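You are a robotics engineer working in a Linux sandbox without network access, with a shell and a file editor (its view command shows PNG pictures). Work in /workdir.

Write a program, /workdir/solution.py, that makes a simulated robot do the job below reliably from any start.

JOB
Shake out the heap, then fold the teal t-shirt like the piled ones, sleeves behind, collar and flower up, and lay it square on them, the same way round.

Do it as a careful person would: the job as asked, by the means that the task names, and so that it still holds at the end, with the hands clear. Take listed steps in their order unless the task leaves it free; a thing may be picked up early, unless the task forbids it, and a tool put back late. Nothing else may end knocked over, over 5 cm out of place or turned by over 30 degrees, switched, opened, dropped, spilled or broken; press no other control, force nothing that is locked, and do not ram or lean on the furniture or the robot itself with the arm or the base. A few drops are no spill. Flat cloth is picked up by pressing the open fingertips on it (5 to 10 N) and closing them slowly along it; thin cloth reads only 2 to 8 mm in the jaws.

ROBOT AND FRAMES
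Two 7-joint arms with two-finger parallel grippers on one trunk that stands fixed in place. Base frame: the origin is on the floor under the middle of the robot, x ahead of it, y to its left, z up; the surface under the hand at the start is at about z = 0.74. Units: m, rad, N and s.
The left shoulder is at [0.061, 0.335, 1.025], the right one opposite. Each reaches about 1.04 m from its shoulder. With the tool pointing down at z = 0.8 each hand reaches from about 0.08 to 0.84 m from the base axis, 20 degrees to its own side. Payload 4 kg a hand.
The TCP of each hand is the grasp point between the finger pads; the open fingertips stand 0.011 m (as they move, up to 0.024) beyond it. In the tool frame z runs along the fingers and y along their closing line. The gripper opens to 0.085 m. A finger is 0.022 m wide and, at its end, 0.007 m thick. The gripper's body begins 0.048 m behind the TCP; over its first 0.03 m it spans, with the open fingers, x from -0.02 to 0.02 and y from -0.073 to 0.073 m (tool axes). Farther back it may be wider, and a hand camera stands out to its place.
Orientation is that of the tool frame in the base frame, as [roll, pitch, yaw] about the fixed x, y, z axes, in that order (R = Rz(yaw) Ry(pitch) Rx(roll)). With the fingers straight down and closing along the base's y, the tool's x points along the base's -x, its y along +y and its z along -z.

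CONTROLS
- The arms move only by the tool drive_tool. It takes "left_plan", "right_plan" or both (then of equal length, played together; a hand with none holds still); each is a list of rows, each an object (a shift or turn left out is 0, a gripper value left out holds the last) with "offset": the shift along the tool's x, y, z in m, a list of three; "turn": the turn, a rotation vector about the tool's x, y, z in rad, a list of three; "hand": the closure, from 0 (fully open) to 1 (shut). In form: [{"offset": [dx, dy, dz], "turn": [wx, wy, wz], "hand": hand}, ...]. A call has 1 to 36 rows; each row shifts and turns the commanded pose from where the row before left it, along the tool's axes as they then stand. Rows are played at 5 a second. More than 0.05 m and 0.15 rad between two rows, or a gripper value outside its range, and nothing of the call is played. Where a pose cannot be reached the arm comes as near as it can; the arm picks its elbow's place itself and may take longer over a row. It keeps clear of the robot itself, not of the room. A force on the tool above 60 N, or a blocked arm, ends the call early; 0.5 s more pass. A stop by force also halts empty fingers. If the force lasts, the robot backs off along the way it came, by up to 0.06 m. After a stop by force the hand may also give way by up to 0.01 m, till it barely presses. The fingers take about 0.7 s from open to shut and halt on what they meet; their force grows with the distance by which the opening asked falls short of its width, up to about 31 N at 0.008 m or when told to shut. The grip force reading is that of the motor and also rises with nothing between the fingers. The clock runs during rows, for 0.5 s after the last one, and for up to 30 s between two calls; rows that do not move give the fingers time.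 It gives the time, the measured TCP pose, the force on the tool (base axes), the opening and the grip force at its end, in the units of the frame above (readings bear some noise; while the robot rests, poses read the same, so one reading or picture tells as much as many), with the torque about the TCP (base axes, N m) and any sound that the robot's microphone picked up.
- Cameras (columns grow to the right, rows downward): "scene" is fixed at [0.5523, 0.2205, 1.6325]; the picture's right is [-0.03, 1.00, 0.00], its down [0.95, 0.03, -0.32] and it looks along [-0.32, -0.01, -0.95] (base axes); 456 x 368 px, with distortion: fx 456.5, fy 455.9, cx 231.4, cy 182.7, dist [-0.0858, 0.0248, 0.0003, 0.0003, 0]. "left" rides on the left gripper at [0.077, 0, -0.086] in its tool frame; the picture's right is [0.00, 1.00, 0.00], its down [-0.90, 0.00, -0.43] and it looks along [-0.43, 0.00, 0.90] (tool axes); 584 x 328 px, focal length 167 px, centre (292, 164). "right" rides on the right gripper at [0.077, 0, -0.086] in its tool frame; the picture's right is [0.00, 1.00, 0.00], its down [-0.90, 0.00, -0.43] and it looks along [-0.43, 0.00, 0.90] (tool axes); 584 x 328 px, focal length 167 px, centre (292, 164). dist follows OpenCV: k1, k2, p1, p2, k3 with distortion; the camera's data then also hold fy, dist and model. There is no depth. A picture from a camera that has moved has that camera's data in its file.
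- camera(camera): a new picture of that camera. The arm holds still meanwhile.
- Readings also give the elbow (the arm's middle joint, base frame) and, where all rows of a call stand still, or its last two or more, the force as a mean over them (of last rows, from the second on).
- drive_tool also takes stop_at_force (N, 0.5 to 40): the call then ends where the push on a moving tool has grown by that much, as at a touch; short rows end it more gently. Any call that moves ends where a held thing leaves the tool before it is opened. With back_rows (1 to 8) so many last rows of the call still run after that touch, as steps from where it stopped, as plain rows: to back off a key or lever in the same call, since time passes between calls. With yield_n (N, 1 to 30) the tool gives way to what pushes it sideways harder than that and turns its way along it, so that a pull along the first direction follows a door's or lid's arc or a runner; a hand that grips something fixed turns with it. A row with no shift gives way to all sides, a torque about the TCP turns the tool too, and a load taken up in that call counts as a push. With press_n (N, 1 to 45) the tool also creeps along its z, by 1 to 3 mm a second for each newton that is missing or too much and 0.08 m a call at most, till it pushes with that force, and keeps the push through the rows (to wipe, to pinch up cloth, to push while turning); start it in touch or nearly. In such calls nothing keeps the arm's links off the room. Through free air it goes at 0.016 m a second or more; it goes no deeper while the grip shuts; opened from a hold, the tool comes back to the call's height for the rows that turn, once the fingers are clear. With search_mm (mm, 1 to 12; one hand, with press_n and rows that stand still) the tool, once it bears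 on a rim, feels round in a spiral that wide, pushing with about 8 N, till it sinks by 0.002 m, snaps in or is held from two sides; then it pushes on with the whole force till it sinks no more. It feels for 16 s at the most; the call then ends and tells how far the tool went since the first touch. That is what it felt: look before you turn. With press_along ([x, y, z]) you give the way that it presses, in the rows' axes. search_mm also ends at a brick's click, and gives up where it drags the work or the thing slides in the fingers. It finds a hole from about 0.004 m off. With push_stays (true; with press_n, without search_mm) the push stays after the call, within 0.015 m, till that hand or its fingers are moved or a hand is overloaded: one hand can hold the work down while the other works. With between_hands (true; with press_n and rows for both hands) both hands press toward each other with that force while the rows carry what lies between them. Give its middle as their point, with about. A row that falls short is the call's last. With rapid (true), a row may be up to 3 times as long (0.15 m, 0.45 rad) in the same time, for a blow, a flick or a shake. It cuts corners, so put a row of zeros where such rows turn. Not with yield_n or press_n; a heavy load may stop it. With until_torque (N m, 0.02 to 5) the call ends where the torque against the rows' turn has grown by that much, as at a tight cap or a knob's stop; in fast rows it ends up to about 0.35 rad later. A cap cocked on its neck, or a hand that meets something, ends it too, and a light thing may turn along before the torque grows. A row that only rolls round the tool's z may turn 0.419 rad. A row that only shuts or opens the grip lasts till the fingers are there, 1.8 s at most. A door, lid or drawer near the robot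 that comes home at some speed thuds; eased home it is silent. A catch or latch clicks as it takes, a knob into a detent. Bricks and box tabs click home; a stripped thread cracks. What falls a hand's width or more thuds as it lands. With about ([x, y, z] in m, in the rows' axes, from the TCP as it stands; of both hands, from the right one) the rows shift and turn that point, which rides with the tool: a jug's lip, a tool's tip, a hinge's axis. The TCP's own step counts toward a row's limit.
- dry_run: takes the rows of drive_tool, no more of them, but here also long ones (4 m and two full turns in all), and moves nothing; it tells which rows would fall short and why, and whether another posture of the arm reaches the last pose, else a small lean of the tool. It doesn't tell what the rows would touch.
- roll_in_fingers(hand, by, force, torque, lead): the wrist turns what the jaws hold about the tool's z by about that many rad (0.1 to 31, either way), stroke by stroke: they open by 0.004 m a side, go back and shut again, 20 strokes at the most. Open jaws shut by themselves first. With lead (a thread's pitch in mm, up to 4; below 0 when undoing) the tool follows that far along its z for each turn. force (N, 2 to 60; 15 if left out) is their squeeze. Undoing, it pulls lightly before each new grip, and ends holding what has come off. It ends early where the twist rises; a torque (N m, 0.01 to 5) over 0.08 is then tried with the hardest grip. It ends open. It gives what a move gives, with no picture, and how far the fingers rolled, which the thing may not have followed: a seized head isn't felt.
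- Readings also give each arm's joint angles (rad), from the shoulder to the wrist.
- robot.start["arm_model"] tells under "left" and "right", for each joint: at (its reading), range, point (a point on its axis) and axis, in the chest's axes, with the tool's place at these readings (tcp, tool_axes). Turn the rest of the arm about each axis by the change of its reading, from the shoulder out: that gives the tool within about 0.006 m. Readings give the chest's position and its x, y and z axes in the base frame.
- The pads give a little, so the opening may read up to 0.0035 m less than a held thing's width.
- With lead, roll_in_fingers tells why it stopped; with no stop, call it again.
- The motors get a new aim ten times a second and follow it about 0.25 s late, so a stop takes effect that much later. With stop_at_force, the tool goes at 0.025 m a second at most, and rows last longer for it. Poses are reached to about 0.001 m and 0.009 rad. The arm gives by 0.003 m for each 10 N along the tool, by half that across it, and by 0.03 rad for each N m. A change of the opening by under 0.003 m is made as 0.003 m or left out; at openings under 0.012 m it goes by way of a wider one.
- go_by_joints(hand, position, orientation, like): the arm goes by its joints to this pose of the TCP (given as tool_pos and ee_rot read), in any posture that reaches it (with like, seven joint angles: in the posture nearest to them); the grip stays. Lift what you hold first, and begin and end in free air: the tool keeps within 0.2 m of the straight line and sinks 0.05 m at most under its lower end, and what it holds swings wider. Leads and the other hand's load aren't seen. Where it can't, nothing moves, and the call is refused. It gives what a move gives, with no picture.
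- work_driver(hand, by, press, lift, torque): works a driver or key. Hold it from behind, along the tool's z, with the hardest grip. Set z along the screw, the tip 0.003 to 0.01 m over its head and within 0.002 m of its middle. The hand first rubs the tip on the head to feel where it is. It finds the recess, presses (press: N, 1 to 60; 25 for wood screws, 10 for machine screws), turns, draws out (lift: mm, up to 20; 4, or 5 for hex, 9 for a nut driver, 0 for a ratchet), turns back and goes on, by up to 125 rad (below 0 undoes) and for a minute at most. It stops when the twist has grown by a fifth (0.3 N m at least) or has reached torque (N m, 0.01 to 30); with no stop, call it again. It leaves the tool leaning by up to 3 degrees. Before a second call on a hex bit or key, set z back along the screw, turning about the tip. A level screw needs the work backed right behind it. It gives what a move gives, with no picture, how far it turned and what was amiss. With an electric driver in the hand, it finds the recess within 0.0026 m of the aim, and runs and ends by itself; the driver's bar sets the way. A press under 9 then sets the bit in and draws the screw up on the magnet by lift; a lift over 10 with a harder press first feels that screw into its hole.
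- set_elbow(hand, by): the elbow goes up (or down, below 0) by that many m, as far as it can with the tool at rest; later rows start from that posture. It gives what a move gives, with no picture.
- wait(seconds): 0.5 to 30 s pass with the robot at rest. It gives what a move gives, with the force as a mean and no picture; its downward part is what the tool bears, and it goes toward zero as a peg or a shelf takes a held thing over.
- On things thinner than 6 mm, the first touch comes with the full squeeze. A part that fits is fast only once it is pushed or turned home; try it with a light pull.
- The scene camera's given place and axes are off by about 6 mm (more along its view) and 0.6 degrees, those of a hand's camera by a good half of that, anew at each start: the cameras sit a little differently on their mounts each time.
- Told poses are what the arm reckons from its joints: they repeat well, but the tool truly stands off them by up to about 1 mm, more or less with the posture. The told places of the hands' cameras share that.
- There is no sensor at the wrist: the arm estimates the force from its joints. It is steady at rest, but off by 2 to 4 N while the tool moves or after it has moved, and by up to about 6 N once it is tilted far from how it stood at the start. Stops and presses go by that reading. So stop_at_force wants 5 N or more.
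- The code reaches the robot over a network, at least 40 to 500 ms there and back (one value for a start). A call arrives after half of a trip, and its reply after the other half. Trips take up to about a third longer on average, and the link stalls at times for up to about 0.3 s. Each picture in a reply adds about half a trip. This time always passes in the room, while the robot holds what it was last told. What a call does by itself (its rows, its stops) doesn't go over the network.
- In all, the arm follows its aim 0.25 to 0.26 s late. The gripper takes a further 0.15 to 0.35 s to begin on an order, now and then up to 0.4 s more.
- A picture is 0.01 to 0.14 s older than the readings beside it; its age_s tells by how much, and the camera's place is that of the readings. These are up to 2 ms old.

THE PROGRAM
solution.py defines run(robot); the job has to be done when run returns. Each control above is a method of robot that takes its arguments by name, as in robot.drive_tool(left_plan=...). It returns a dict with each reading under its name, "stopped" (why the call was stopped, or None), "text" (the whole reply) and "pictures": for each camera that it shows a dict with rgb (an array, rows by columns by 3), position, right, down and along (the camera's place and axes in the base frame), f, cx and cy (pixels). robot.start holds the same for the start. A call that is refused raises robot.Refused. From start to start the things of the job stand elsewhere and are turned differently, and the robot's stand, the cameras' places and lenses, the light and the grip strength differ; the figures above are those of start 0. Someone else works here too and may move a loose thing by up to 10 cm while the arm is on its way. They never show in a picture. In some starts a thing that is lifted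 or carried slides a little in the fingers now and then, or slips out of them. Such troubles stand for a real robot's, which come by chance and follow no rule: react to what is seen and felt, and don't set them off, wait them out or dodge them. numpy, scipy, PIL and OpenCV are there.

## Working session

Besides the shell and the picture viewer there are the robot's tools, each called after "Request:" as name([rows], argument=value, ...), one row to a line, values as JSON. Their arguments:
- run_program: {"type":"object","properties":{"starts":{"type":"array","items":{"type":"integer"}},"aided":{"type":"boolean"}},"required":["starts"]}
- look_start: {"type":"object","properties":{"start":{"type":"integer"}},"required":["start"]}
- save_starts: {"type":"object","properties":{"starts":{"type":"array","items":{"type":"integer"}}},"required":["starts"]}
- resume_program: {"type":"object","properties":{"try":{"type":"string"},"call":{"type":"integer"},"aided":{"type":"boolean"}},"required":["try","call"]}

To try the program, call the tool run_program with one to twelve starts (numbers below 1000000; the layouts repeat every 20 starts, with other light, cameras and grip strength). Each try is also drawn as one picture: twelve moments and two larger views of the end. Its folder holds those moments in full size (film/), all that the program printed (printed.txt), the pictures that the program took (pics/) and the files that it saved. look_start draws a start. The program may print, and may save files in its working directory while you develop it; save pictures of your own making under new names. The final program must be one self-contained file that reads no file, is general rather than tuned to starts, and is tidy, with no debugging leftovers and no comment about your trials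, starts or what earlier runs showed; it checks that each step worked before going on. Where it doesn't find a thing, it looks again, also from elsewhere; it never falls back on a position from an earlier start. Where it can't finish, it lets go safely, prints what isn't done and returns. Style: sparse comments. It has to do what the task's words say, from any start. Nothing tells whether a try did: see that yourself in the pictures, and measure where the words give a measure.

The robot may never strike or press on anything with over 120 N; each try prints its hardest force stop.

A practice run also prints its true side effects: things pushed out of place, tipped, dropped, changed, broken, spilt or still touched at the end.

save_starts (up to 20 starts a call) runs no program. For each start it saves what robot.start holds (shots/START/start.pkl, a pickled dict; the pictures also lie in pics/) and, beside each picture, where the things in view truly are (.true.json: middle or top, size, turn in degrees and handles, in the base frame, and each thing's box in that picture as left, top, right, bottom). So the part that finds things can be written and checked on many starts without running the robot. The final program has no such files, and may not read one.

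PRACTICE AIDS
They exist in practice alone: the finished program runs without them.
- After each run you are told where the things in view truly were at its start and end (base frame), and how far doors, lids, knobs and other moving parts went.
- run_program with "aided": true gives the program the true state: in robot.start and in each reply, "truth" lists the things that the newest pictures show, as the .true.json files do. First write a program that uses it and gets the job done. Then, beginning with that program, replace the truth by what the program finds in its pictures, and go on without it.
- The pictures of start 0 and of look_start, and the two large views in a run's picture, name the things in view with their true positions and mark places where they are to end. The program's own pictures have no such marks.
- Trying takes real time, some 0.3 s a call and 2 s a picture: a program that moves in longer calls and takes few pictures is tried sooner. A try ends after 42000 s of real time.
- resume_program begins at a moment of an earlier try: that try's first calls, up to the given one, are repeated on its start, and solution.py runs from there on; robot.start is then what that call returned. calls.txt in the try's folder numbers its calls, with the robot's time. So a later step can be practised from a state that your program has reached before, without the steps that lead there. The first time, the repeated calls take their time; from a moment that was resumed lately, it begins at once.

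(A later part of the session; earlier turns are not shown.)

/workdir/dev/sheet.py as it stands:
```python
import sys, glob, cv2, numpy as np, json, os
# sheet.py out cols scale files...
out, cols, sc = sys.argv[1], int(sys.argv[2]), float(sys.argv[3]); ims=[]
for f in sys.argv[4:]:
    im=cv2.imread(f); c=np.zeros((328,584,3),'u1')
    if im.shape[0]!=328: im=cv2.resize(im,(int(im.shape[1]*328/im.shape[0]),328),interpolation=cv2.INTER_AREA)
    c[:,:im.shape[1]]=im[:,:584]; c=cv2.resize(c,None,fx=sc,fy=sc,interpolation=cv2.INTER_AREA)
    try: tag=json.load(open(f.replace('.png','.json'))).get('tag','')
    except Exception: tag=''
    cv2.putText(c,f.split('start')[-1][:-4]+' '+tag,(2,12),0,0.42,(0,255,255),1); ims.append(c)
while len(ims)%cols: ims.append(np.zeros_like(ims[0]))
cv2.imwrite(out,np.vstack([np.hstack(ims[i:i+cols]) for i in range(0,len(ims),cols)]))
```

```bash
cd /workdir; cat dev/sim.py
```

```text
"""My own rough cloth simulator + stand-in robot, for testing program logic only."""
import sys, os, pickle, json, time, importlib.util, traceback
os.environ['OMP_NUM_THREADS']='1'; os.environ['OPENBLAS_NUM_THREADS']='1'
import numpy as np, cv2, scipy.sparse as sp
cv2.setNumThreads(1)
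from scipy.spatial import Delaunay, cKDTree
from scipy.spatial.transform import Rotation as Rot
Z=0.74
HALF=[(0.152,0),(0.152,0.245),(0.19,0.215),(0.248,0.29),(0.152,0.372),(0.05,0.40),(0.025,0.39)]
POLY=np.array(HALF+[(-x,y) for x,y in HALF[::-1]])
def cross(a,b): return np.stack([a[:,1]*b[:,2]-a[:,2]*b[:,1],a[:,2]*b[:,0]-a[:,0]*b[:,2],a[:,0]*b[:,1]-a[:,1]*b[:,0]],1)
def dot(a,b): return np.einsum('ij,ij->i',a,b)
class Cloth:
    def __init__(s,rng,h=0.022,bend=float(os.environ.get('BEND',0.011))):
        pts=[]
        for a,b in zip(POLY,np.roll(POLY,-1,0)):
            n=max(1,int(round(np.linalg.norm(b-a)/h))); pts+=[a+(b-a)*i/n for i in range(n)]
        P=POLY.astype('f4')
        for j,x in enumerate(np.arange(-12,13)*h*0.866):
            for y in np.arange(0,0.42,h)+(j%2)*h/2:
                if cv2.pointPolygonTest(P,(float(x),float(y)),True)>0.55*h: pts.append((x,y))
        s.uv=uv=np.array(pts); T=Delaunay(uv).simplices
        e1=uv[T[:,1]]-uv[T[:,0]]; e2=uv[T[:,2]]-uv[T[:,0]]; A=(e1[:,0]*e2[:,1]-e1[:,1]*e2[:,0])/2
        keep=np.array([cv2.pointPolygonTest(P,tuple(map(float,c)),True)>0.002 for c in uv[T].mean(1)])&(np.abs(A)>2e-5)
        T=np.where((A>0)[:,None],T,T[:,::-1])[keep]; s.T=T; n=s.n=len(uv)
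        ed={}
        for t in T:
            for k in range(3): ed.setdefault(tuple(sorted((t[k],t[(k+1)%3]))),[]).append(t[(k+2)%3])
        E=np.array(list(ed)); m=len(E); s.L=np.linalg.norm(uv[E[:,0]]-uv[E[:,1]],axis=1)
        s.D=sp.csr_matrix((np.tile([1.,-1.],m),E.ravel(),np.arange(m+1)*2),shape=(m,n)); s.Dt=s.D.T.tocsr()
        K=np.zeros((n,n)); area=np.abs(A[keep]).sum()/n
        def cot(a,b): return (a@b)/abs(a[0]*b[1]-a[1]*b[0])
        for (i,j),o in ed.items():
            if len(o)==2:
                e0=uv[j]-uv[i]; a,b,c,d=uv[o[0]]-uv[i],uv[o[1]]-uv[i],uv[o[0]]-uv[j],uv[o[1]]-uv[j]
                c1,c2,c3,c4=cot(e0,a),cot(e0,b),cot(-e0,c),cot(-e0,d); k=np.array([c3+c4,c1+c2,-c1-c3,-c2-c4])
                AA=(abs(e0[0]*a[1]-e0[1]*a[0])+abs(e0[0]*b[1]-e0[1]*b[0]))/2; ix=[i,j,o[0],o[1]]
                K[np.ix_(ix,ix)]+=np.outer(k,k)/AA
        s.K=sp.csr_matrix(K*9.81*bend**3/area)
        s.key=[int(np.argmin(np.linalg.norm(uv-p,axis=1))) for p in [(-0.152,0),(0.152,0),(-0.248,0.29),(0.248,0.29),(0,0.39)]]
        s.far=np.linalg.norm(uv[:,None]-uv[T].mean(1)[None],axis=2)>1.45*h
        s.x=np.c_[uv,np.zeros(n)]; s.v=np.zeros((n,3)); s.box=None; s.k=0; s.xc=None; s.pull=np.zeros((n,3))
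    def floor(s,x):
        z=np.where((x[:,0]>0.22)|(x[:,2]>Z-0.004)&(x[:,0]>0.215),Z+0.001,0.0)
        if s.box is not None:
            c,a=s.box; d=x[:,:2]-c; u=np.abs(d@a); w=np.abs(d@[-a[1],a[0]])
            z=z+0.05*np.clip(np.minimum(0.122-u,0.102-w)/0.012,0,1)
        return z
    def step(s,idx,tgt):
        x,v=s.x,s.v; dt=0.0008; sub=5; H=0.004
        if s.xc is None or np.abs((x-s.xc)-(x-s.xc).mean(0)).max()>0.004:
            pr=cKDTree(x).sparse_distance_matrix(cKDTree(x[s.T].mean(1)),0.024,output_type='ndarray')
            ok=s.far[pr['i'],pr['j']]; s.pi,s.pj=pr['i'][ok],pr['j'][ok]; s.xc=x.copy()
        C=None
        if len(s.pi):
            a=x[s.T[:,0]]; e1=x[s.T[:,1]]-a; e2=x[s.T[:,2]]-a; N=cross(e1,e2); nn=np.sqrt(dot(N,N))[:,None]+1e-12; N/=nn
            r=x[s.pi]-a[s.pj]; d=dot(r,N[s.pj]); k=np.flatnonzero(np.abs(d)<H+0.003)
            j=s.pj[k]; r=r[k]; b1=dot(r,(cross(e2,N)/nn)[j]); b2=dot(r,(cross(N,e1)/nn)[j])
            ok=(b1>-0.12)&(b2>-0.12)&(b1+b2<1.12); k=k[ok]; m=len(k)
            if m:
                j=j[ok]; b1=b1[ok]; b2=b2[ok]; nrm=N[j]*np.sign(d[k])[:,None]; ids=np.c_[s.pi[k],s.T[j]]
                W=np.c_[np.ones(m),b1+b2-1,-b1,-b2]
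                C=sp.csr_matrix((W.ravel(),ids.ravel(),np.arange(m+1)*4),shape=(m,s.n)); Ct=C.T
                load=np.bincount(ids.ravel(),np.abs(W).ravel(),s.n); w=1/(np.abs(W)*load[ids]).sum(1)
        zf=s.floor(x); x0=x[idx].copy()
        for q in range(sub):
            xv=s.D@np.hstack([x,v]); e=xv[:,:3]; l=np.sqrt(dot(e,e))+1e-9; st=l-s.L
            f=(np.where(st>0,4.2e5,6e4)*st+50*dot(xv[:,3:],e)/l)/l
            acc=-(s.Dt@(e*f[:,None]+1.0*xv[:,3:]))-s.K@(x+0.02*v); s.pull=acc.copy(); acc[:,2]-=9.81
            v+=acc*dt; v*=1-1.3*dt
            if C is not None:
                cv=C@np.hstack([x,v]); vn=dot(cv[:,3:],nrm); gap=dot(cv[:,:3],nrm)-H
                jn=np.maximum(0,-vn+np.where(gap>0,-gap/dt,np.minimum(-gap*60,0.15)))
                vt=cv[:,3:]-vn[:,None]*nrm; jt=np.minimum(1,0.5*jn/(np.sqrt(dot(vt,vt))+1e-9))
                v+=Ct@((nrm*jn[:,None]-vt*jt[:,None])*w[:,None])
            gap=x[:,2]-zf; jn=np.maximum(0,-v[:,2]-np.maximum(gap/dt,-0.1))*(gap>-0.03)
            v[:,2]+=jn; v[:,:2]*=np.maximum(0,1-0.7*jn/(np.hypot(v[:,0],v[:,1])+1e-9))[:,None]
            if len(idx): v[idx]=(tgt-x0)/(dt*sub)
            x+=v*dt
def ext(w): return 0.0243-0.057*(1-np.sqrt(1-((w/2-0.0059)/0.057)**2))
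class Sim:
    class Refused(Exception): pass
    def __init__(s,seed):
        s.rng=rng=np.random.default_rng(seed); n=seed%20
        st=pickle.load(open(f'/workdir/shots/{n}/start.pkl','rb')); s.cam0=st['pictures']; s.base={k:v for k,v in st.items() if k!='pictures'}
        s.c=c=Cloth(rng); s.t=0; s.awake=0; s.quiet=0; s.warned=set(); s.slips=[]; s.shift=None
        s.pile=np.array([rng.uniform(0.40,0.47),rng.uniform(-0.31,-0.135)]); s.pyaw=np.radians(rng.uniform(-19,7)); s.setpile()
        s.h={h:dict(p=np.array(st[h+'_tool_pos']),R=Rot.from_euler('xyz',st[h+'_ee_rot']).as_matrix(),w=0.085,goal=0.085,held={},F=np.zeros(3)) for h in('left','right')}
        for h in s.h.values(): h['cp']=h['p'].copy(); h['cR']=h['R'].copy()
        s.err={k:(rng.normal(0,0.002,3),Rot.from_rotvec(rng.normal(0,0.0035,3)).as_matrix()) for k in('left','right','scene')}
        s.occ={}
        for k in ('left','right'):
            im=cv2.imread(f'/workdir/runs/005_start7/c003_left.png'); m=(im.max(2)<90)|(im.astype(int).max(2)-im.min(2)<14); m[:190]=0
            m=np.zeros(m.shape,'u1'); f=np.array([(228,194),(232,215),(215,250),(228,285),(292,278),(292,328),(50,328),(135,250),(170,238),(205,197)])
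            cv2.fillPoly(m,[f,np.c_[584-f[:,0],f[:,1]]],1); s.occ[k]=m>0
        fn=f'/workdir/dev/heaps/{seed}.npy'; mode=os.environ.get('INIT','heap')
        if mode=='flat':
            a=rng.uniform(-0.1,0.1)+float(os.environ.get('ANG',0)); R=Rot.from_euler('z',a).as_matrix()@np.diag([1,1,1] if seed%2 else [-1,1,-1])
            c.x=(c.x-[0,0.2,0])@R.T+[0.48,0.29,Z+0.002]
        elif os.path.exists(fn): c.x=np.load(fn)
        else:
            i=np.array([rng.integers(c.n)]); c.x=(c.x-c.x[i])@Rot.random(random_state=seed).as_matrix().T+[0.435,0.33,1.3]; p=c.x[i].copy()
            for k in range(1100):
                if k>400: p=p+[0.0006*np.cos(k/50),0.0006*np.sin(k/50),-0.0007]
                else: c.v*=0.99
                c.step(i,p)
            for k in range(300): c.step(i[:0],p[:0])
            c.x[:,:2]+=[0.435,0.33]-c.x[:,:2].mean(0); os.makedirs('/workdir/dev/heaps',exist_ok=True); np.save(fn,c.x)
        c.v[:]=0; c.xc=None; s.quiet=99
        s.start=s.reply(); s.start['pictures']={k:s.render(k) for k in('scene','right','left')}; s.start['arm_model']=st['arm_model']
    def setpile(s): s.c.box=(s.pile,np.array([np.cos(s.pyaw),np.sin(s.pyaw)]))
    def truth(s):
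        x=s.c.x; r=lambda a:np.round(a,3).tolist()
        return [dict(name='teal t-shirt',centre=r(x.mean(0)),own_corners=r(x[s.c.key[:4]]),neck=r(x[s.c.key[4]]),lies_open=0,top_z=r(x[:,2].max()))]
    def reply(s,stopped=None):
        r=dict(s.base,time_s=round(s.t,1),stopped=stopped,text='',pictures={})
        if os.environ.get('AID','1')=='1': r['truth']=s.truth()
        for k,h in s.h.items():
            r[k+'_tool_pos']=np.round(h['p'],4).tolist(); r[k+'_ee_rot']=Rot.from_matrix(h['R']).as_euler('xyz').tolist()
            r[k+'_gripper_width']=round(max(h['w'],0.0045 if h['held'] else 0),4); r[k+'_force']=np.round(h['F'],1).tolist()
        return r
    def tick(s):
        c=s.c; dt=0.004; s.t+=dt; idx=[]; tg=[]; busy=False
        if s.slips and s.t>s.slips[0]:
            hs=[h for h in s.h.values() if h['held'] and h['p'][2]>0.85]
            if hs: hs[s.rng.integers(len(hs))]['held']={}; s.slips.pop(0); print('  SLIP at',round(s.t,1))
        for h in s.h.values():
            h['p']=h['p']+(h['cp']-h['p'])*dt/0.1; h['R']=h['R']+(h['cR']-h['R'])*dt/0.1
            w0=h['w']; h['w']+=np.clip(h['goal']-w0,-0.11*dt,0.11*dt); e=ext(h['w'])
            top=Z+(0.05 if np.linalg.norm(h['p'][:2]-s.pile)<0.13 else 0)
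            low=h['p'][2]+e*h['R'][2,2]-0.011*abs(h['R'][2,0])-(h['w']/2+0.004)*abs(h['R'][2,1]); h['F']=np.array([0,0,max(0,top-low)/0.0003])
            if h['F'][2]>30: s.warn('press %d N'%(h['F'][2]//10*10))
            if h['w']>w0+1e-9 and h['w']>0.01: busy|=bool(h['held']); h['held']={}
            if h['w']<w0-1e-9:
                q=(c.x-h['p'])@h['R']; m=(np.abs(q[:,0])<0.0135)&(q[:,2]>-0.02)&(q[:,2]<e+0.006+0.011*abs(h['R'][2,0]))&(np.abs(q[:,1])<h['w']/2+0.009)
                for i in np.flatnonzero(m&(np.abs(q[:,1])>h['w']/2-0.006)): h['held'].setdefault(i,q[i].copy())
                if h['w']>0.006:
                    for q in h['held'].values(): q[1]-=np.sign(q[1])*(w0-h['w'])/2*(abs(q[1])>0.002)
                    free=[i for i in np.flatnonzero(m) if i not in h['held']]; c.v[free,2]+=0.05
            if h['held']:
                i=list(h['held']); t=np.array(list(h['held'].values()))@h['R'].T+h['p']; t[:,2]=np.maximum(t[:,2],top+0.001); idx+=i; tg.append(t)
                busy|=np.abs(t-c.x[i]).max()>2e-5; h['F']=h['F']+c.pull[i].sum(0)*0.06/c.n*2
        s.quiet=0 if busy else s.quiet
        if s.quiet<60:
            c.step(np.array(idx,int),np.vstack(tg) if tg else np.zeros((0,3))); s.awake+=dt
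            s.quiet=s.quiet+1 if np.percentile(np.abs(c.v),97)<0.012 else max(0,s.quiet)+0.1
    def warn(s,m):
        if m not in s.warned: s.warned.add(m); print('  WARN t=%.1f'%s.t,m)
    def run(s,sec):
        for _ in range(int(sec/0.004)): s.tick()
    def drive_tool(s,left_plan=None,right_plan=None,rapid=False,stop_at_force=None,press_n=None,**kw):
        plans={k:p for k,p in(('left',left_plan),('right',right_plan)) if p}; n=len(next(iter(plans.values()))); k=3 if rapid else 1
        for p in plans.values():
            assert len(p)==n<=36
            for r in p:
                if np.linalg.norm(r.get('offset',0))>0.05*k or np.linalg.norm(r.get('turn',0))>0.15*k or not 0<=r.get('hand',0)<=1: raise s.Refused(f'row {r}')
        s.run(0.15); F0={k:s.h[k]['F'].copy() for k in plans}; stopped=None
        for i in range(n):
            T=0.2; mv={}
            for k,p in plans.items():
                h=s.h[k]; o=h['cR']@np.array(p[i].get('offset',[0,0,0.])); w=np.array(p[i].get('turn',[0,0,0.]))
                T=max(T,np.linalg.norm(o)/(0.025 if stop_at_force else 0.36),np.linalg.norm(w)/1.2)
                if 'hand' in p[i]:
                    h['goal']=0.085*(1-p[i]['hand'])
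                    if not o.any() and not w.any() and abs(h['goal']-h['w'])>0.002: T=max(T,abs(h['goal']-h['w'])/0.11+0.3)
                mv[k]=(o,w)
            m=int(T/0.004); dR={k:Rot.from_rotvec(w/m).as_matrix() for k,(o,w) in mv.items()}
            for _ in range(m):
                for k,(o,w) in mv.items():
                    h=s.h[k]; h['cp']=h['cp']+o/m; h['cR']=h['cR']@dR[k]
                    if press_n: h['cp']=h['cp']+h['cR'][:,2]*np.clip((press_n-h['F'][2])*0.002,-0.02,0.02)*0.004
                s.tick()
                if stop_at_force and any(np.linalg.norm(s.h[k]['F']-F0[k])>stop_at_force for k in plans):
                    stopped='the force on the tool changed by as much as was asked'
                    for k in plans: s.h[k]['cp']=s.h[k]['p'].copy()
                    break
            s.check()
            if stopped: break
        s.run(0.6); return s.reply(stopped)
    def check(s):
        seg={}
        for k,h in s.h.items():
            sh=np.array([0.06,0.333 if k=='left' else -0.333,1.025]); wr=h['cp']-0.31*h['cR'][:,2]; d=np.linalg.norm(wr-sh)
            if d>0.722 or d<0.27 or wr[1]>0.585 or h['cp'][1]>0.585: s.warn(f'{k} reach {np.round(h["cp"],1)} d={d:.2f} wrist_y={wr[1]:.2f}')
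            seg[k]=np.array([h['cp']-t*h['cR'][:,2] for t in np.arange(0.05,0.32,0.02)]+[h['cp']+h['cR']@[0.07,0,-t] for t in(0.13,0.17)])
        d=np.linalg.norm(seg['left'][:,None]-seg['right'][None],axis=2).min()
        if d<0.125: s.warn(f'hands near {d:.2f}')
    def go_by_joints(s,hand,position,orientation,like=None):
        h=s.h[hand]; h['p']=np.array(position); h['R']=Rot.from_euler('xyz',orientation).as_matrix(); h['cp']=h['p'].copy(); h['cR']=h['R'].copy(); s.t+=4; return s.reply()
    def wait(s,seconds): s.run(seconds); return s.reply()
    def set_elbow(s,hand,by): return s.reply()
    def camera(s,camera):
        s.run(0.3); r=s.reply(); return dict(pictures={camera:s.render(camera)},truth=r.get('truth'),text='')
    def paint(s,uv,front):
        r=np.hypot(uv[:,0],uv[:,1]-0.26); col=np.tile([62.,112,110],(len(uv),1))
        col[front&(r<0.047+0.006*np.cos(12*np.arctan2(uv[:,0],uv[:,1]-0.26)))]=(225,222,205); col[front&(r<0.032)]=(220,180,70); col[front&(r<0.012)]=(200,85,65); return col
    def render(s,cam):
        if cam=='scene': pic={k:v for k,v in s.cam0[cam].items() if k not in('rgb','dist','fy')}; H,W=368,456
        else:
            h=s.h[cam]; R=h['R']; H,W=328,584
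            pic=dict(position=h['p']+R@[0.077,0,-0.086],right=R[:,1].copy(),down=R@[-0.902,0,-0.4317],along=R@[-0.4317,0,0.902],f=167.1,cx=292.,cy=164.)
        dp,dR=s.err[cam]; M=np.c_[pic['right'],pic['down'],pic['along']]@dR; o=pic['position']+dp
        v,u=np.indices((H,W)); ray=np.dstack([(u-pic['cx'])/pic['f'],(v-pic['cy'])/pic['f'],np.ones((H,W))])@M.T
        def plane(z): t=(z-o[2])/np.minimum(ray[...,2],-1e-3); return o[:2]+ray[...,:2]*t[...,None],t
        P,depth=plane(Z); im=np.zeros((H,W,3))+(170,165,160); X,Y=P[...,0],P[...,1]
        im[(X>0.22)&(X<1.1)&(Y>-0.55)&(Y<0.645)]=(200,150,85); m=(X>0.24)&(X<0.69)&(Y>-0.08)&(Y<0.52); im[m]=(85,130,100); im[m&((X%0.025<0.002)|(Y%0.025<0.002))]=(150,185,160)
        a=s.c.box[1]; B=np.c_[[a[1],-a[0]],a]; q=(P-s.pile)@B; im[(np.abs(q[...,0])<0.14)&(np.abs(q[...,1])<0.16)]=(220,185,130)
        for z in np.arange(0.008,0.051,0.006):
            P,t=plane(Z+z); q=(P-s.pile)@B; m=(np.abs(q[...,0])<0.089)&(q[...,1]>-0.112)&(q[...,1]<np.minimum(0.113-0.35*(np.abs(q[...,0])-0.05),0.10+5*q[...,0]**2))
            im[m]=s.paint(q[m]+[0,0.286],np.full(m.sum(),z>0.047))*(1 if z>0.047 else 0.5); depth[m]=t[m]
        c=s.c; X=(c.x-o)@M; p=X[:,:2]/np.maximum(X[:,2:],1e-3)*pic['f']+[pic['cx'],pic['cy']]
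        N=cross(c.x[c.T[:,1]]-c.x[c.T[:,0]],c.x[c.T[:,2]]-c.x[c.T[:,0]]); N/=np.linalg.norm(N,axis=1)[:,None]+1e-12; fr=dot(N,o-c.x[c.T[:,0]])>0
        for k,t in enumerate(c.T):
            if X[t,2].min()<0.02: continue
            q=p[t]; x0,y0=np.maximum(np.ceil(q.min(0)).astype(int),0); x1,y1=np.minimum(q.max(0).astype(int)+1,(W,H))
            e1,e2=q[1]-q[0],q[2]-q[0]; det=e1[0]*e2[1]-e1[1]*e2[0]
            if x1<=x0 or y1<=y0 or abs(det)<1e-6: continue
            du,dv=u[y0:y1,x0:x1]-q[0,0],v[y0:y1,x0:x1]-q[0,1]; b1=(du*e2[1]-dv*e2[0])/det; b2=(dv*e1[0]-du*e1[1])/det; b=np.dstack([1-b1-b2,b1,b2])
            z=1/(b@(1/X[t,2]))-0.002; m=(b.min(2)>=-1e-6)&(z<depth[y0:y1,x0:x1])
            if m.any():
                depth[y0:y1,x0:x1][m]=z[m]; im[y0:y1,x0:x1][m]=s.paint(b[m]@c.uv[t],np.full(m.sum(),fr[k]))*(0.55+0.45*abs(N[k]@[0.2,-0.3,0.93]))
        if cam!='scene': im[s.occ[cam]]=(45,43,42)
        pic['rgb']=np.clip(cv2.GaussianBlur(im,(0,0),0.7)+s.rng.normal(0,2,im.shape),0,255).astype('u1'); return pic
    def verdict(s):
        a=s.c.box[1]; q=(s.c.x[:,:2]-s.pile)@np.c_[a,[-a[1],a[0]]]; lo,hi=q.min(0),q.max(0)
        return 'edges(mm) near %d far %d right %d left %d top %d neck %s'%(*(1000*np.array([-0.1145-lo[0],hi[0]-0.1145,-0.0945-lo[1],hi[1]-0.0945,s.c.x[:,2].max()-0.791])),np.round(q[s.c.key[4]],3))
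if __name__=='__main__':
    src=open(os.environ.get('SOL','/workdir/solution.py')).read()
    for seed in map(int,sys.argv[1:]):
        d=f'/tmp/sim/start{seed}'; os.system(f'rm -rf {d}; mkdir -p {d}'); os.chdir(d); m={'__name__':'sol'}; exec(compile(src,'solution.py','exec'),m)
        t0=time.time(); r=Sim(seed); r.slips=eval(os.environ.get('SLIPS','[]'))
        try: m['run'](r)
        except Exception: traceback.print_exc()
        r.run(1); np.save('end.npy',r.c.x); print(f'seed {seed} t={r.t:.0f} awake={r.awake:.0f} real={time.time()-t0:.0f}',r.verdict(),flush=True)
```

```bash
cd /workdir; ls runs/005_start7 runs/005_start3; cat runs/005_start7/log.txt | cut -c1-260 | head -120
```

```text
runs/005_start3:
c003_left.json
c003_left.png
c006_left.json
c006_left.png
c008_right.json
c008_right.png
c010_right.json
c010_right.png
c012_right.json
c012_right.png
c015_right.json
c015_right.png
c018_left.json
c018_left.png
c020_left.json
c020_left.png
c022_left.json
c022_left.png
c025_left.json
c025_left.png
c029_scene.json
c029_scene.png
c030_left.json
c030_left.png
c034_right.json
c034_right.png
c035_scene.json
c035_scene.png
c036_left.json
c036_left.png
c042_scene.json
c042_scene.png
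c043_left.json
c043_left.png
c047_right.json
c047_right.png
c048_scene.json
c048_scene.png
c049_left.json
c049_left.png
calls.txt
film
film.png
log.txt
pics
printed.txt
solution.py

runs/005_start7:
c003_left.json
c003_left.png
c006_left.json
c006_left.png
c008_right.json
c008_right.png
c010_right.json
c010_right.png
c012_right.json
c012_right.png
c015_right.json
c015_right.png
c018_left.json
c018_left.png
c020_left.json
c020_left.png
c022_left.json
c022_left.png
c025_left.json
c025_left.png
c029_scene.json
c029_scene.png
c030_left.json
c030_left.png
c034_right.json
c034_right.png
c035_scene.json
c035_scene.png
c036_left.json
c036_left.png
c042_scene.json
c042_scene.png
c043_left.json
c043_left.png
c047_right.json
c047_right.png
c048_scene.json
c048_scene.png
c049_left.json
c049_left.png
calls.txt
film
film.png
log.txt
pics
printed.txt
solution.py
1 t=8.6 rt=18 go_by_joints hand=left
      l p=[0.38, 0.33, 1.1] F=[-0.1, -0.1, 0.0] w=0.0852 g=0.1 q=[0.2, -0.1, 0.2, 1.8, 0.0, 1.2, -0.0] e=[0.01, 0.34, 1.44]
2 t=11.5 rt=25 drive_tool right_plan=8 rapid=True
      r p=[0.45, -0.2, 1.051] F=[-1.4, 0.1, 1.6] w=0.0852 g=0.1 q=[1.5, 0.4, 1.6, 1.8, -0.5, 1.3, 0.3] e=[0.09, -0.15, 1.4]
3 t=None rt=27 camera left heap own=[[0.511, 0.321, 0.741], [0.439, 0.312, 0.741], [0.383, 0.415, 0.741], [0.487, 0.24, 0.741]] neck=[0.348, 0.339, 0.745] open=0.2 top=0.851
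# tip [0.38999998569488525, 0.4320000112056732] [-0.032, -0.999]
4 t=14.2 rt=46 drive_tool left_plan=9 rapid=True
      l p=[0.389, 0.41, 0.769] F=[-0.4, 0.2, 0.0] w=0.0603 g=0.0 q=[-0.1, 0.6, 0.3, 2.2, -0.4, 0.4, -0.9] e=[0.3, 0.35, 1.37]
5 t=19.4 rt=221 drive_tool left_plan=10 press_n=7
      l p=[0.39, 0.411, 0.766] F=[2.2, 0.4, 6.4] w=0.0048 g=43.7 q=[-0.1, 0.6, 0.2, 2.2, -0.4, 0.4, -0.9] e=[0.3, 0.35, 1.37]
6 t=None rt=227 camera left first pinch own=[[0.511, 0.323, 0.741], [0.435, 0.323, 0.741], [0.391, 0.409, 0.754], [0.487, 0.24, 0.741]] neck=[0.346, 0.339, 0.745] open=0.19 top=0.844
7 t=23.8 rt=326 drive_tool left_plan=13 right_plan=13 rapid=True
      l p=[0.619, 0.057, 1.395] F=[1.1, -5.2, -3.1] w=0.0045 g=43.8 q=[0.5, 0.1, 0.0, 1.3, -0.0, 0.6, 0.0] e=[0.09, 0.32, 1.44]
      r p=[0.501, -0.25, 0.96] F=[-2.3, 0.9, 1.0] w=0.0852 g=0.2 q=[0.4, 0.6, 1.0, 1.7, -1.0, 1.6, 0.9] e=[0.3, -0.23, 1.36]
8 t=None rt=331 camera right 1 before shake own=[[0.68, 0.078, 0.911], [0.685, 0.105, 1.069], [0.629, 0.052, 1.39], [0.555, 0.099, 0.927]] neck=[0.625, -0.008, 1.148] open=0.1 top=1.404
9 t=27.1 rt=405 drive_tool left_plan=7 rapid=True
      l p=[0.618, 0.061, 1.404] F=[-1.7, -5.9, -1.0] w=0.0045 g=43.1 q=[0.5, 0.1, 0.1, 1.2, -0.0, 0.7, 0.0] e=[0.09, 0.32, 1.44]
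10 t=None rt=411 camera right 1 hanging own=[[0.65, 0.067, 0.906], [0.651, 0.123, 1.067], [0.631, 0.055, 1.393], [0.532, 0.067, 0.928]] neck=[0.626, -0.007, 1.151] open=0.11 top=1.407
# length 0.488
11 t=31.0 rt=507 drive_tool left_plan=14 right_plan=14 rapid=True
      l p=[0.69, 0.386, 1.012] F=[-0.1, -0.4, -0.8] w=0.0045 g=43.8 q=[0.1, 0.8, 0.4, 0.9, -0.3, 1.5, 0.7] e=[0.35, 0.32, 1.33]
      r p=[0.411, 0.099, 0.959] F=[-1.5, 0.2, -0.8] w=0.0852 g=0.0 q=[1.4, 0.6, 0.8, 1.6, -0.5, 1.0, 0.4] e=[0.11, -0.1, 1.38]
12 t=None rt=512 camera right 1 laid own=[[0.509, 0.149, 0.742], [0.637, 0.345, 0.742], [0.69, 0.386, 0.997], [0.412, 0.238, 0.746]] neck=[0.647, 0.294, 0.795] open=0.29 top=1.008
# tip [0.4090000092983246, 0.23999999463558197] [0.878, 0.479]
13 t=33.2 rt=567 drive_tool right_plan=5 rapid=True
      r p=[0.429, 0.251, 0.77] F=[1.5, -0.9, 0.2] w=0.0603 g=0.0 q=[1.2, 1.2, 0.7, 0.7, -0.7, 1.3, -0.2] e=[0.2, 0.04, 1.16]
14 t=42.5 rt=854 drive_tool right_plan=10 press_n=7
      r p=[0.429, 0.253, 0.766] F=[-1.5, 1.6, 6.7] w=0.0045 g=10.5 q=[1.2, 1.2, 0.7, 0.7, -0.7, 1.3, -0.2] e=[0.2, 0.04, 1.16]
15 t=None rt=868 camera right 1 pinched own=[[0.509, 0.149, 0.742], [0.637, 0.345, 0.742], [0.69, 0.387, 0.998], [0.413, 0.243, 0.757]] neck=[0.641, 0.289, 0.798] open=0.27 top=1.009
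16 t=45.3 rt=1062 drive_tool left_plan=1
      l p=[0.69, 0.386, 1.011] F=[-0.3, -0.6, -0.9] w=0.0852 g=0.1 q=[0.1, 0.8, 0.4, 0.9, -0.3, 1.5, 0.7] e=[0.35, 0.32, 1.32]
17 t=49.0 rt=1335 drive_tool right_plan=11 left_plan=11 rapid=True
      l p=[0.5, 0.369, 0.96] F=[-0.6, -1.7, -2.6] w=0.0852 g=0.0 q=[-0.2, 0.6, 0.4, 1.6, -0.7, 1.4, 0.8] e=[0.28, 0.38, 1.38]
      r p=[0.621, 0.066, 1.395] F=[-2.8, 1.0, -1.3] w=0.0045 g=10.9 q=[1.2, 0.3, 1.0, 1.1, -0.6, 0.7, 0.3] e=[0.11, -0.21, 1.42]
18 t=None rt=1349 camera left 2 before shake own=[[0.68, 0.136, 1.093], [0.646, 0.061, 0.932], [0.731, 0.131, 0.977], [0.623, 0.066, 1.375]] neck=[0.649, 0.034, 1.195] open=0.12 top=1.413
19 t=56.3 rt=1855 drive_tool right_plan=7 rapid=True
      r p=[0.62, 0.06, 1.4] F=[-2.1, 0.6, -0.6] w=0.0045 g=10.9 q=[1.2, 0.3, 0.9, 1.1, -0.5, 0.7, 0.3] e=[0.11, -0.22, 1.43]
20 t=None rt=1869 camera left 2 hanging own=[[0.694, 0.122, 1.095], [0.687, 0.025, 0.939], [0.763, 0.102, 0.986], [0.622, 0.059, 1.379]] neck=[0.651, 0.024, 1.2] open=0.13 top=1.417
# length 0.424
21 t=60.9 rt=2195 drive_tool right_plan=15 left_plan=15 rapid=True
      l p=[0.371, 0.391, 0.959] F=[0.5, -1.0, -1.5] w=0.0852 g=0.1 q=[-0.0, -0.0, 0.2, 2.2, -0.0, 0.7, 1.0] e=[0.05, 0.34, 1.44]
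      r p=[0.651, 0.104, 0.939] F=[0.0, -0.5, 0.3] w=0.0045 g=10.8 q=[0.8, 1.0, 0.7, 0.7, -0.6, 1.4, 0.2] e=[0.31, -0.07, 1.24]
22 t=None rt=2205 camera left 2 laid own=[[0.535, 0.324, 0.75], [0.395, 0.302, 0.741], [0.491, 0.391, 0.748], [0.639, 0.094, 0.926]] neck=[0.557, 0.16, 0.744] open=0.36 top=0.936
# tip [0.3790000081062317, 0.31200000643730164] [0.849, -0.529]
23 t=63.0 rt=2344 drive_tool left_plan=5 rapid=True
      l p=[0.398, 0.301, 0.77] F=[0.2, -1.2, -1.0] w=0.06 g=0.1 q=[0.1, 0.6, 0.1, 2.2, -0.1, 0.3, 0.6] e=[0.29, 0.3, 1.38]
24 t=71.6 rt=3014 drive_tool left_plan=10 press_n=7
      l p=[0.4, 0.301, 0.767] F=[1.5, 1.0, 7.8] w=0.0063 g=22.9 q=[0.1, 0.6, 0.1, 2.2, -0.1, 0.3, 0.6] e=[0.29, 0.3, 1.37]
25 t=None rt=3028 camera left 2 pinched own=[[0.529, 0.322, 0.751], [0.394, 0.304, 0.741], [0.484, 0.386, 0.745], [0.639, 0.094, 0.926]] neck=[0.558, 0.16, 0.743] open=0.34 top=0.936
26 t=74.7 rt=3206 drive_tool left_plan=7 right_plan=7 rapid=True
      l p=[0.5, 0.393, 1.195] F=[0.5, -2.5, -1.0] w=0.006 g=21.3 q=[-0.0, -0.1, 0.1, 1.7, 0.0, 1.0, 1.7] e=[0.01, 0.33, 1.44]
      r p=[0.5, 0.087, 1.198] F=[-1.7, 1.1, 0.7] w=0.0045 g=10.4 q=[1.2, 0.3, 0.6, 1.2, -0.3, 1.1, 1.0] e=[0.11, -0.22, 1.43]
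27 t=79.7 rt=3478 drive_tool left_plan=36 right_plan=36 stop_at_force=5 STOP stopped in row 22 (right hand): the force on the tool changed by as much as was asked; the || stopped in row 22 (right hand): the force on the tool changed by as much as was asked; th
      l p=[0.501, 0.49, 1.197] F=[1.9, -6.8, -1.9] w=0.006 g=21.7 q=[-0.1, -0.1, 0.2, 1.6, 0.0, 1.0, 1.9] e=[0.04, 0.33, 1.44]
      r p=[0.499, -0.009, 1.198] F=[-0.4, 2.9, 0.3] w=0.0045 g=10.5 q=[1.2, 0.1, 0.6, 1.4, -0.1, 1.0, 1.0] e=[0.09, -0.28, 1.44]
# stretched 0.498
28 t=82.5 rt=3626 drive_tool left_plan=5 right_plan=5 rapid=True
      l p=[0.5, 0.48, 1.199] F=[1.4, -4.7, -1.0] w=0.006 g=21.5 q=[-0.1, -0.1, 0.2, 1.6, 0.0, 1.0, 1.9] e=[0.03, 0.33, 1.45]
      r p=[0.5, -0.0, 1.2] F=[0.7, 1.0, 0.0] w=0.0045 g=11.0 q=[1.2, 0.1, 0.6, 1.4, -0.1, 1.0, 1.0] e=[0.09, -0.27, 1.44]
29 t=None rt=3632 camera scene diag held own=[[0.563, 0.325, 1.085], [0.513, 0.493, 1.177], [0.671, 0.366, 0.973], [0.508, -0.014, 1.188]] neck=[0.573, 0.139, 1.009] open=0.34 top=1.204
30 t=None rt=3641 camera left diag held own=[[0.552, 0.325, 1.079], [0.512, 0.493, 1.178], [0.561, 0.376, 0.918], [0.508, -0.014, 1.189]] neck=[0.542, 0.139, 1.001] open=0.18 top=1.204
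31 t=86.7 rt=3830 drive_tool left_plan=14 right_plan=14 rapid=True
      l p=[0.641, 0.53, 0.774] F=[-0.4, -2.9, -0.2] w=0.0051 g=43.5 q=[-0.2, 1.0, 0.2, 1.2, -0.2, 1.0, 2.0] e=[0.4, 0.41, 1.25]
      r p=[0.642, 0.052, 0.774] F=[-0.3, 1.4, 2.7] w=0.0045 g=10.3 q=[0.7, 1.2, 0.4, 0.7, -0.4, 1.3, 1.1] e=[0.37, -0.08, 1.16]
32 t=88.9 rt=3918 drive_tool left_plan=1 right_plan=1
      l p=[0.641, 0.532, 0.775] F=[0.0, -0.5, -1.0] w=0.0516 g=0.0 q=[-0.2, 1.0, 0.2, 1.2, -0.2, 1.0, 2.1] e=[0.4, 0.41, 1.25]
      r p=[0.642, 0.051, 0.774] F=[-1.3, -1.0, 0.6] w=0.0513 g=0.1 q=[0.7, 1.2, 0.4, 0.7, -0.4, 1.3, 1.1] e=[0.37, -0.08, 1.16]
33 t=92.3 rt=3933 drive_tool left_plan=9 right_plan=9 rapid=True
      l p=[0.45, 0.359, 1.121] F=[1.2, -1.8, -1.1] w=0.0852 g=0.0 q=[0.3, -0.1, 0.4, 1.8, 0.1, 1.1, 0.0] e=[0.02, 0.35, 1.44]
      r p=[0.45, 0.019, 1.12] F=[0.6, 1.5, -0.8] w=0.0852 g=0.1 q=[1.6, 0.4, 1.3, 1.5, -0.6, 1.2, -0.3] e=[0.06, -0.16, 1.41]
34 t=None rt=3934 camera right diag down own=[[0.596, 0.353, 0.742], [0.632, 0.507, 0.752], [0.442, 0.423, 0.747], [0.662, 0.03, 0.747]] neck=[0.541, 0.191, 0.748] open=0.48 top=0.776
35 t=None rt=3936 camera scene diag down own=[[0.596, 0.353, 0.742], [0.632, 0.507, 0.752], [0.442, 0.423, 0.747], [0.662, 0.03, 0.747]] neck=[0.541, 0.191, 0.748] open=0.48 top=0.776
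36 t=None rt=3937 camera left diag down own=[[0.596, 0.353, 0.742], [0.632, 0.507, 0.752], [0.442, 0.423, 0.747], [0.662, 0.03, 0.747]] neck=[0.541, 0.191, 0.748] open=0.48 top=0.776
37 t=95.8 rt=3952 drive_tool left_plan=10 right_plan=10 rapid=True
      l p=[0.457, 0.408, 0.768] F=[0.6, 1.4, -0.2] w=0.0603 g=0.0 q=[-0.0, 0.7, 0.2, 2.0, -0.3, 0.5, 1.2] e=[0.32, 0.34, 1.35]
      r p=[0.656, 0.05, 0.769] F=[0.0, 1.1, 0.6] w=0.0603 g=0.1 q=[0.5, 1.2, -0.3, 0.6, 0.3, 1.2, 1.2] e=[0.41, -0.15, 1.17]
38 t=105.3 rt=4334 drive_tool left_plan=10 right_plan=10 press_n=7
      l p=[0.46, 0.408, 0.766] F=[1.2, -0.7, 6.9] w=0.0039 g=15.1 q=[-0.0, 0.7, 0.2, 2.0, -0.3, 0.5, 1.2] e=[0.32, 0.34, 1.35]
      r p=[0.656, 0.052, 0.764] F=[-4.0, -1.1, 6.8] w=0.0039 g=43.6 q=[0.5, 1.2, -0.3, 0.6, 0.3, 1.2, 1.1] e=[0.41, -0.15, 1.16]
39 t=107.7 rt=4490 drive_tool left_plan=8 right_plan=8 rapid=True
      l p=[0.601, 0.42, 1.275] F=[0.9, -3.1, -0.9] w=0.0039 g=15.4 q=[-0.0, 0.0, 0.2, 1.4, -0.0, 0.9, 1.7] e=[0.06, 0.33, 1.45]
      r p=[0.601, 0.057, 1.274] F=[-1.7, 1.2, -0.9] w=0.0039 g=43.9 q=[0.4, 0.3, -0.4, 1.1, 0.2, 0.9, 0.8] e=[0.19, -0.28, 1.42]
40 t=111.1 rt=4718 drive_tool left_plan=30 right_plan=30 stop_at_force=5 STOP stopped in row 14 (left hand): the force on the tool changed by as much as was asked; the  || stopped in row 14 (left hand): the force on the tool changed by as much as was asked; th
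      l p=[0.6, 0.477, 1.277] F=[1.6, -6.8, -2.1] w=0.0039 g=14.7 q=[-0.1, 0.0, 0.2, 1.4, -0.0, 0.9, 1.9] e=[0.08, 0.34, 1.45]
      r p=[0.6, 0.002, 1.275] F=[-1.5, 4.1, -0.2] w=0.0039 g=43.9 q=[0.3, 0.2, -0.4, 1.2, 0.2, 0.9, 0.9] e=[0.16, -0.31, 1.43]
# stretched 0.475
41 t=113.3 rt=4852 drive_tool left_plan=5 right_plan=5 rapid=True
      l p=[0.598, 0.468, 1.282] F=[1.5, -4.0, 0.1] w=0.0039 g=14.9 q=[-0.1, 0.0, 0.2, 1.4, 0.0, 0.9, 1.8] e=[0.07, 0.34, 1.45]
      r p=[0.599, 0.012, 1.284] F=[-3.3, 1.7, 1.7] w=0.0039 g=43.9 q=[0.3, 0.3, -0.3, 1.1, 0.2, 0.9, 0.9] e=[0.16, -0.3, 1.43]
42 t=None rt=4862 camera scene sleeves held own=[[0.59, 0.109, 1.008], [0.559, 0.375, 0.983], [0.602, 0.493, 1.28], [0.615, -0.002, 1.261]] neck=[0.611, 0.246, 1.197] open=0.15 top=1.287
43 t=None rt=4875 camera left sleeves held own=[[0.68, 0.108, 1.017], [0.674, 0.378, 0.98], [0.601, 0.494, 1.282], [0.615, -0.002, 1.262]] neck=[0.62, 0.247, 1.2] open=0.18 top=1.288
44 t=118.0 rt=5026 drive_tool left_plan=17 right_plan=17 rapid=True
      l p=[0.279, 0.517, 0.771] F=[0.6, 0.1, -0.3] w=0.0039 g=14.8 q=[-0.6, 0.5, 0.1, 2.4, -0.2, 0.2, 2.5] e=[0.23, 0.46, 1.39]
      r p=[0.28, 0.062, 0.77] F=[0.3, 1.6, 0.3] w=0.0039 g=43.7 q=[0.9, 0.7, -0.2, 1.8, 0.3, 0.6, 0.3] e=[0.24, -0.11, 1.34]
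45 t=120.0 rt=5079 drive_tool left_plan=1 right_plan=1
      l p=[0.279, 0.517, 0.771] F=[0.0, 0.3, -0.7] w=0.0513 g=0.1 q=[-0.6, 0.5, 0.1, 2.4, -0.2, 0.3, 2.5] e=[0.23, 0.46, 1.39]
      r p=[0.28, 0.061, 0.77] F=[-0.7, 1.6, 0.6] w=0.0513 g=0.0 q=[0.9, 0.7, -0.2, 1.8, 0.3, 0.6, 0.3] e=[0.24, -0.11, 1.34]
46 t=123.6 rt=5094 drive_tool left_plan=9 right_plan=9 rapid=True
      l p=[0.451, 0.359, 1.119] F=[1.2, -2.1, -2.5] w=0.0852 g=0.0 q=[-0.6, -0.1, -0.5, 1.8, -0.1, 1.1, 0.1] e=[0.02, 0.31, 1.44]
      r p=[0.45, 0.021, 1.12] F=[0.3, -0.2, -0.8] w=0.0852 g=0.0 q=[0.8, 0.2, 0.0, 1.4, -0.0, 1.1, -0.7] e=[0.13, -0.27, 1.44]
47 t=None rt=5095 camera right flat down own=[[0.551, 0.159, 0.753], [0.53, 0.435, 0.741], [0.258, 0.54, 0.75], [0.268, 0.057, 0.741]] neck=[0.339, 0.298, 0.742] open=0.65 top=0.769
48 t=None rt=5097 camera scene flat down own=[[0.551, 0.159, 0.753], [0.53, 0.435, 0.741], [0.258, 0.54, 0.75], [0.268, 0.057, 0.741]] neck=[0.339, 0.298, 0.742] open=0.65 top=0.769
49 t=None rt=5098 camera left flat down own=[[0.551, 0.159, 0.753], [0.53, 0.435, 0.741], [0.258, 0.54, 0.75], [0.268, 0.057, 0.741]] neck=[0.339, 0.298, 0.742] open=0.65 top=0.769
```

View /workdir/start0/pics/000_scene.png

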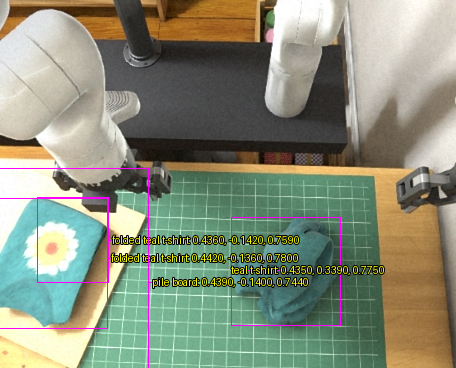

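```bash
cd /workdir; python3 dev/om.py /tmp/a.png 3 0.0015 runs/005_start7/c003_left.png runs/005_start7/c036_left.png runs/005_start7/c049_left.png runs/005_start3/c003_left.png runs/005_start3/c036_left.png runs/005_start3/c049_left.png; python3 dev/sheet.py /tmp/b.png 3 0.8 runs/005_start7/c008_right.png runs/005_start7/c012_right.png runs/005_start7/c020_left.png runs/005_start7/c029_scene.png runs/005_start7/c042_scene.png runs/005_start7/c048_scene.png runs/005_start3/c010_right.png runs/005_start3/c042_scene.png runs/005_start3/c048_scene.png
```

```text
(no output)
```

View /tmp/a.png

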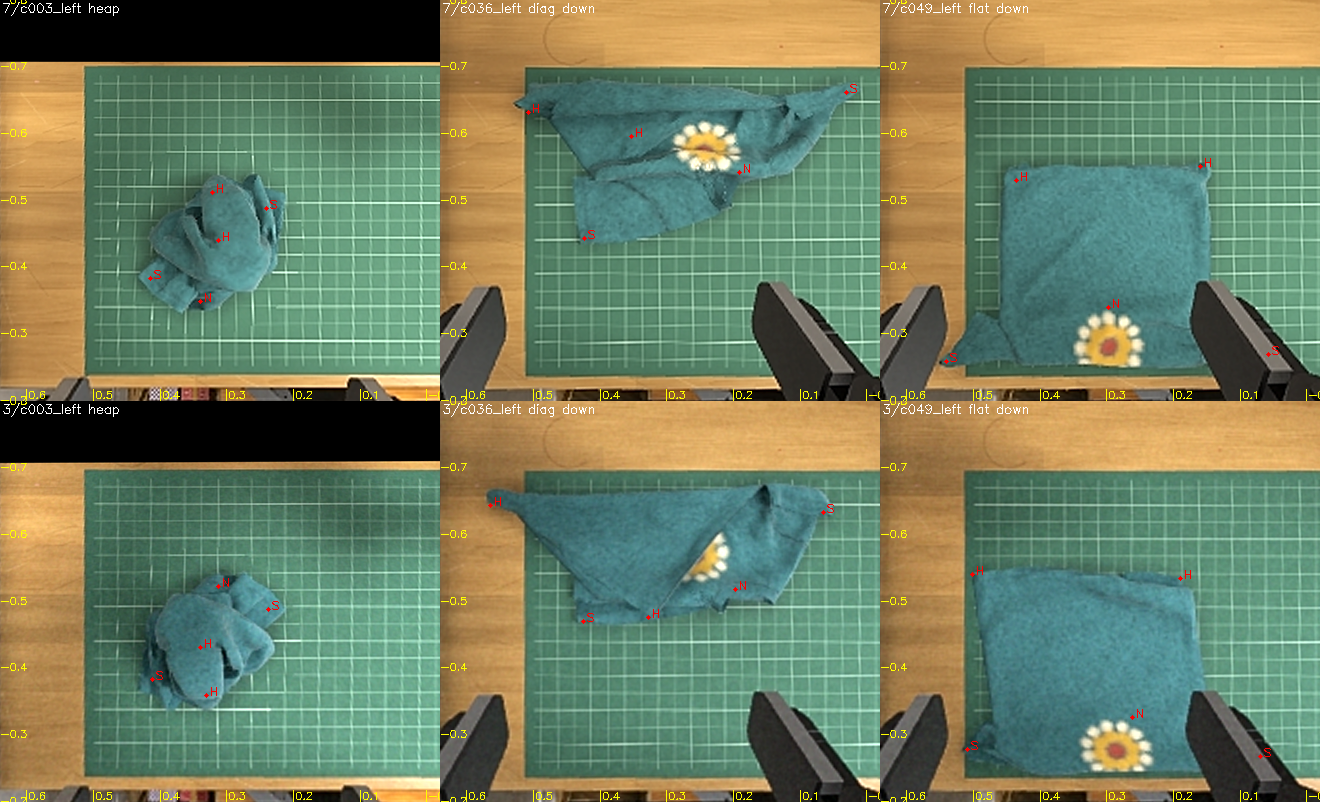

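View /tmp/b.png

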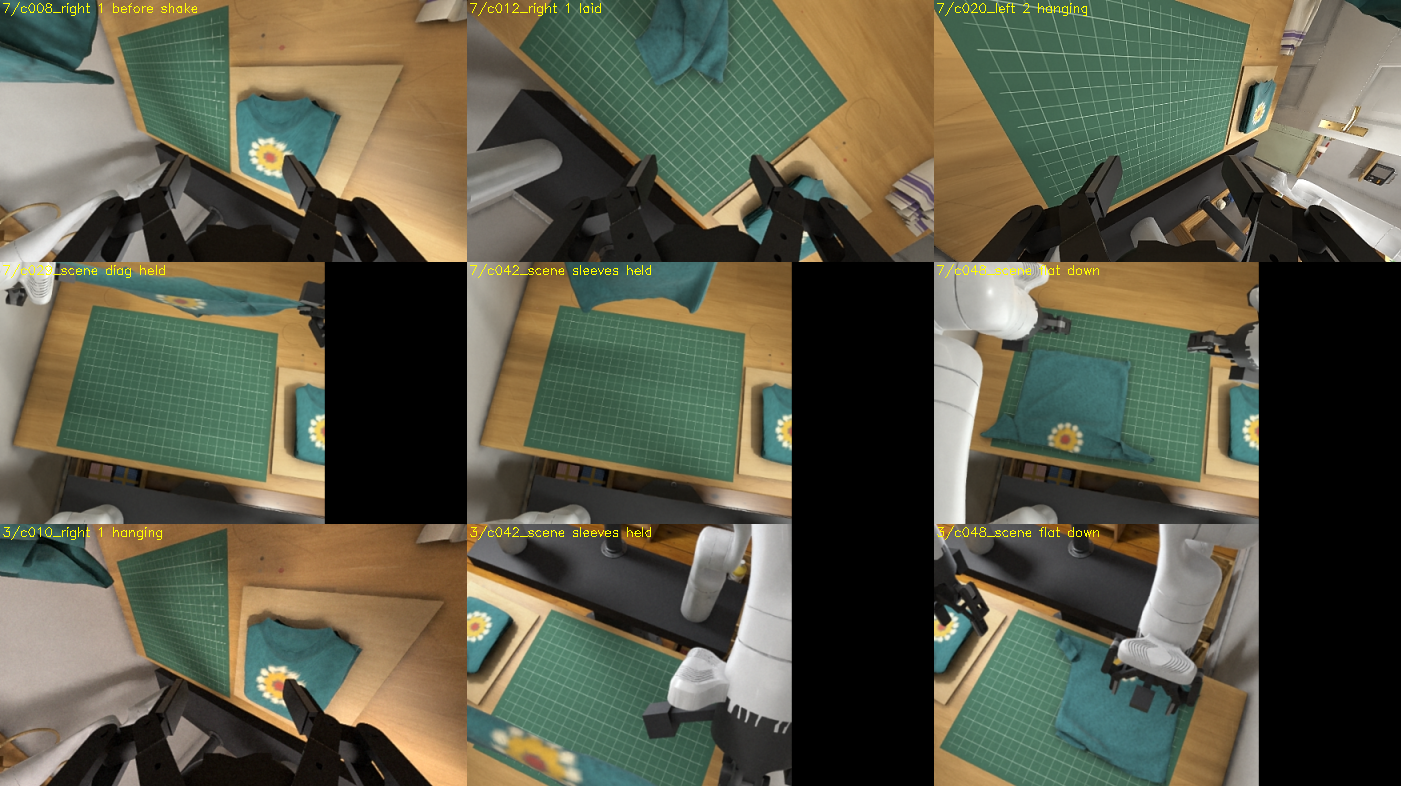

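```bash
cd /workdir; BOX="(0.25,0.75,0.0,0.55)" python3 dev/om.py /tmp/a.png 3 0.0014 runs/005_start{0,1,2,3,7,9}/c012_right.png; ls runs/004_start0; BOX="(0.22,0.68,-0.5,0.08)" Z=0.79 python3 dev/om.py /tmp/b.png 4 0.0017 runs/004_start{0,1,2,3,4,5,6,7}/a_right.png; python3 -c "import mujoco; print(mujoco.__version__)"; cat shots/0/pics/*scene.true.json | head -c 2500
```

```text
a_left.json
a_left.png
a_right.json
a_right.png
a_scene.json
a_scene.png
b_left.json
b_left.png
calls.txt
film
film.png
pics
printed.txt
solution.py
3.10.0
{"time_s": 0.0, "things": [{"name": "teal t-shirt", "centre": [0.435, 0.339, 0.775], "corners": [[0.541, 0.31, 0.742], [0.436, 0.432, 0.747], [0.331, 0.348, 0.747], [0.441, 0.219, 0.751]], "top_z": 0.857, "own_corners": [[0.442, 0.383, 0.741], [0.462, 0.333, 0.742], [0.445, 0.223, 0.741], [0.377, 0.379, 0.741]], "lies_open": 0.18, "neck": [0.434, 0.309, 0.797], "box": [231, 217, 340, 325]}, {"name": "folded teal t-shirt", "centre": [0.442, -0.136, 0.78], "size": [0.189, 0.229, 0.021], "yaw": -109.0, "tilt": 0, "foot_top_z": [0.77, 0.791], "box": [-3, 198, 107, 328]}, {"name": "folded teal t-shirt", "centre": [0.436, -0.142, 0.759], "size": [0.189, 0.229, 0.021], "yaw": -111.0, "tilt": 0, "foot_top_z": [0.747, 0.771], "box": [37, 197, 108, 282]}, {"name": "pile board", "centre": [0.439, -0.14, 0.744], "size": [0.28, 0.32, 0.009], "yaw": -110.0, "tilt": 0, "foot_top_z": [0.74, 0.749], "box": [-3, 168, 148, 372]}]}
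```

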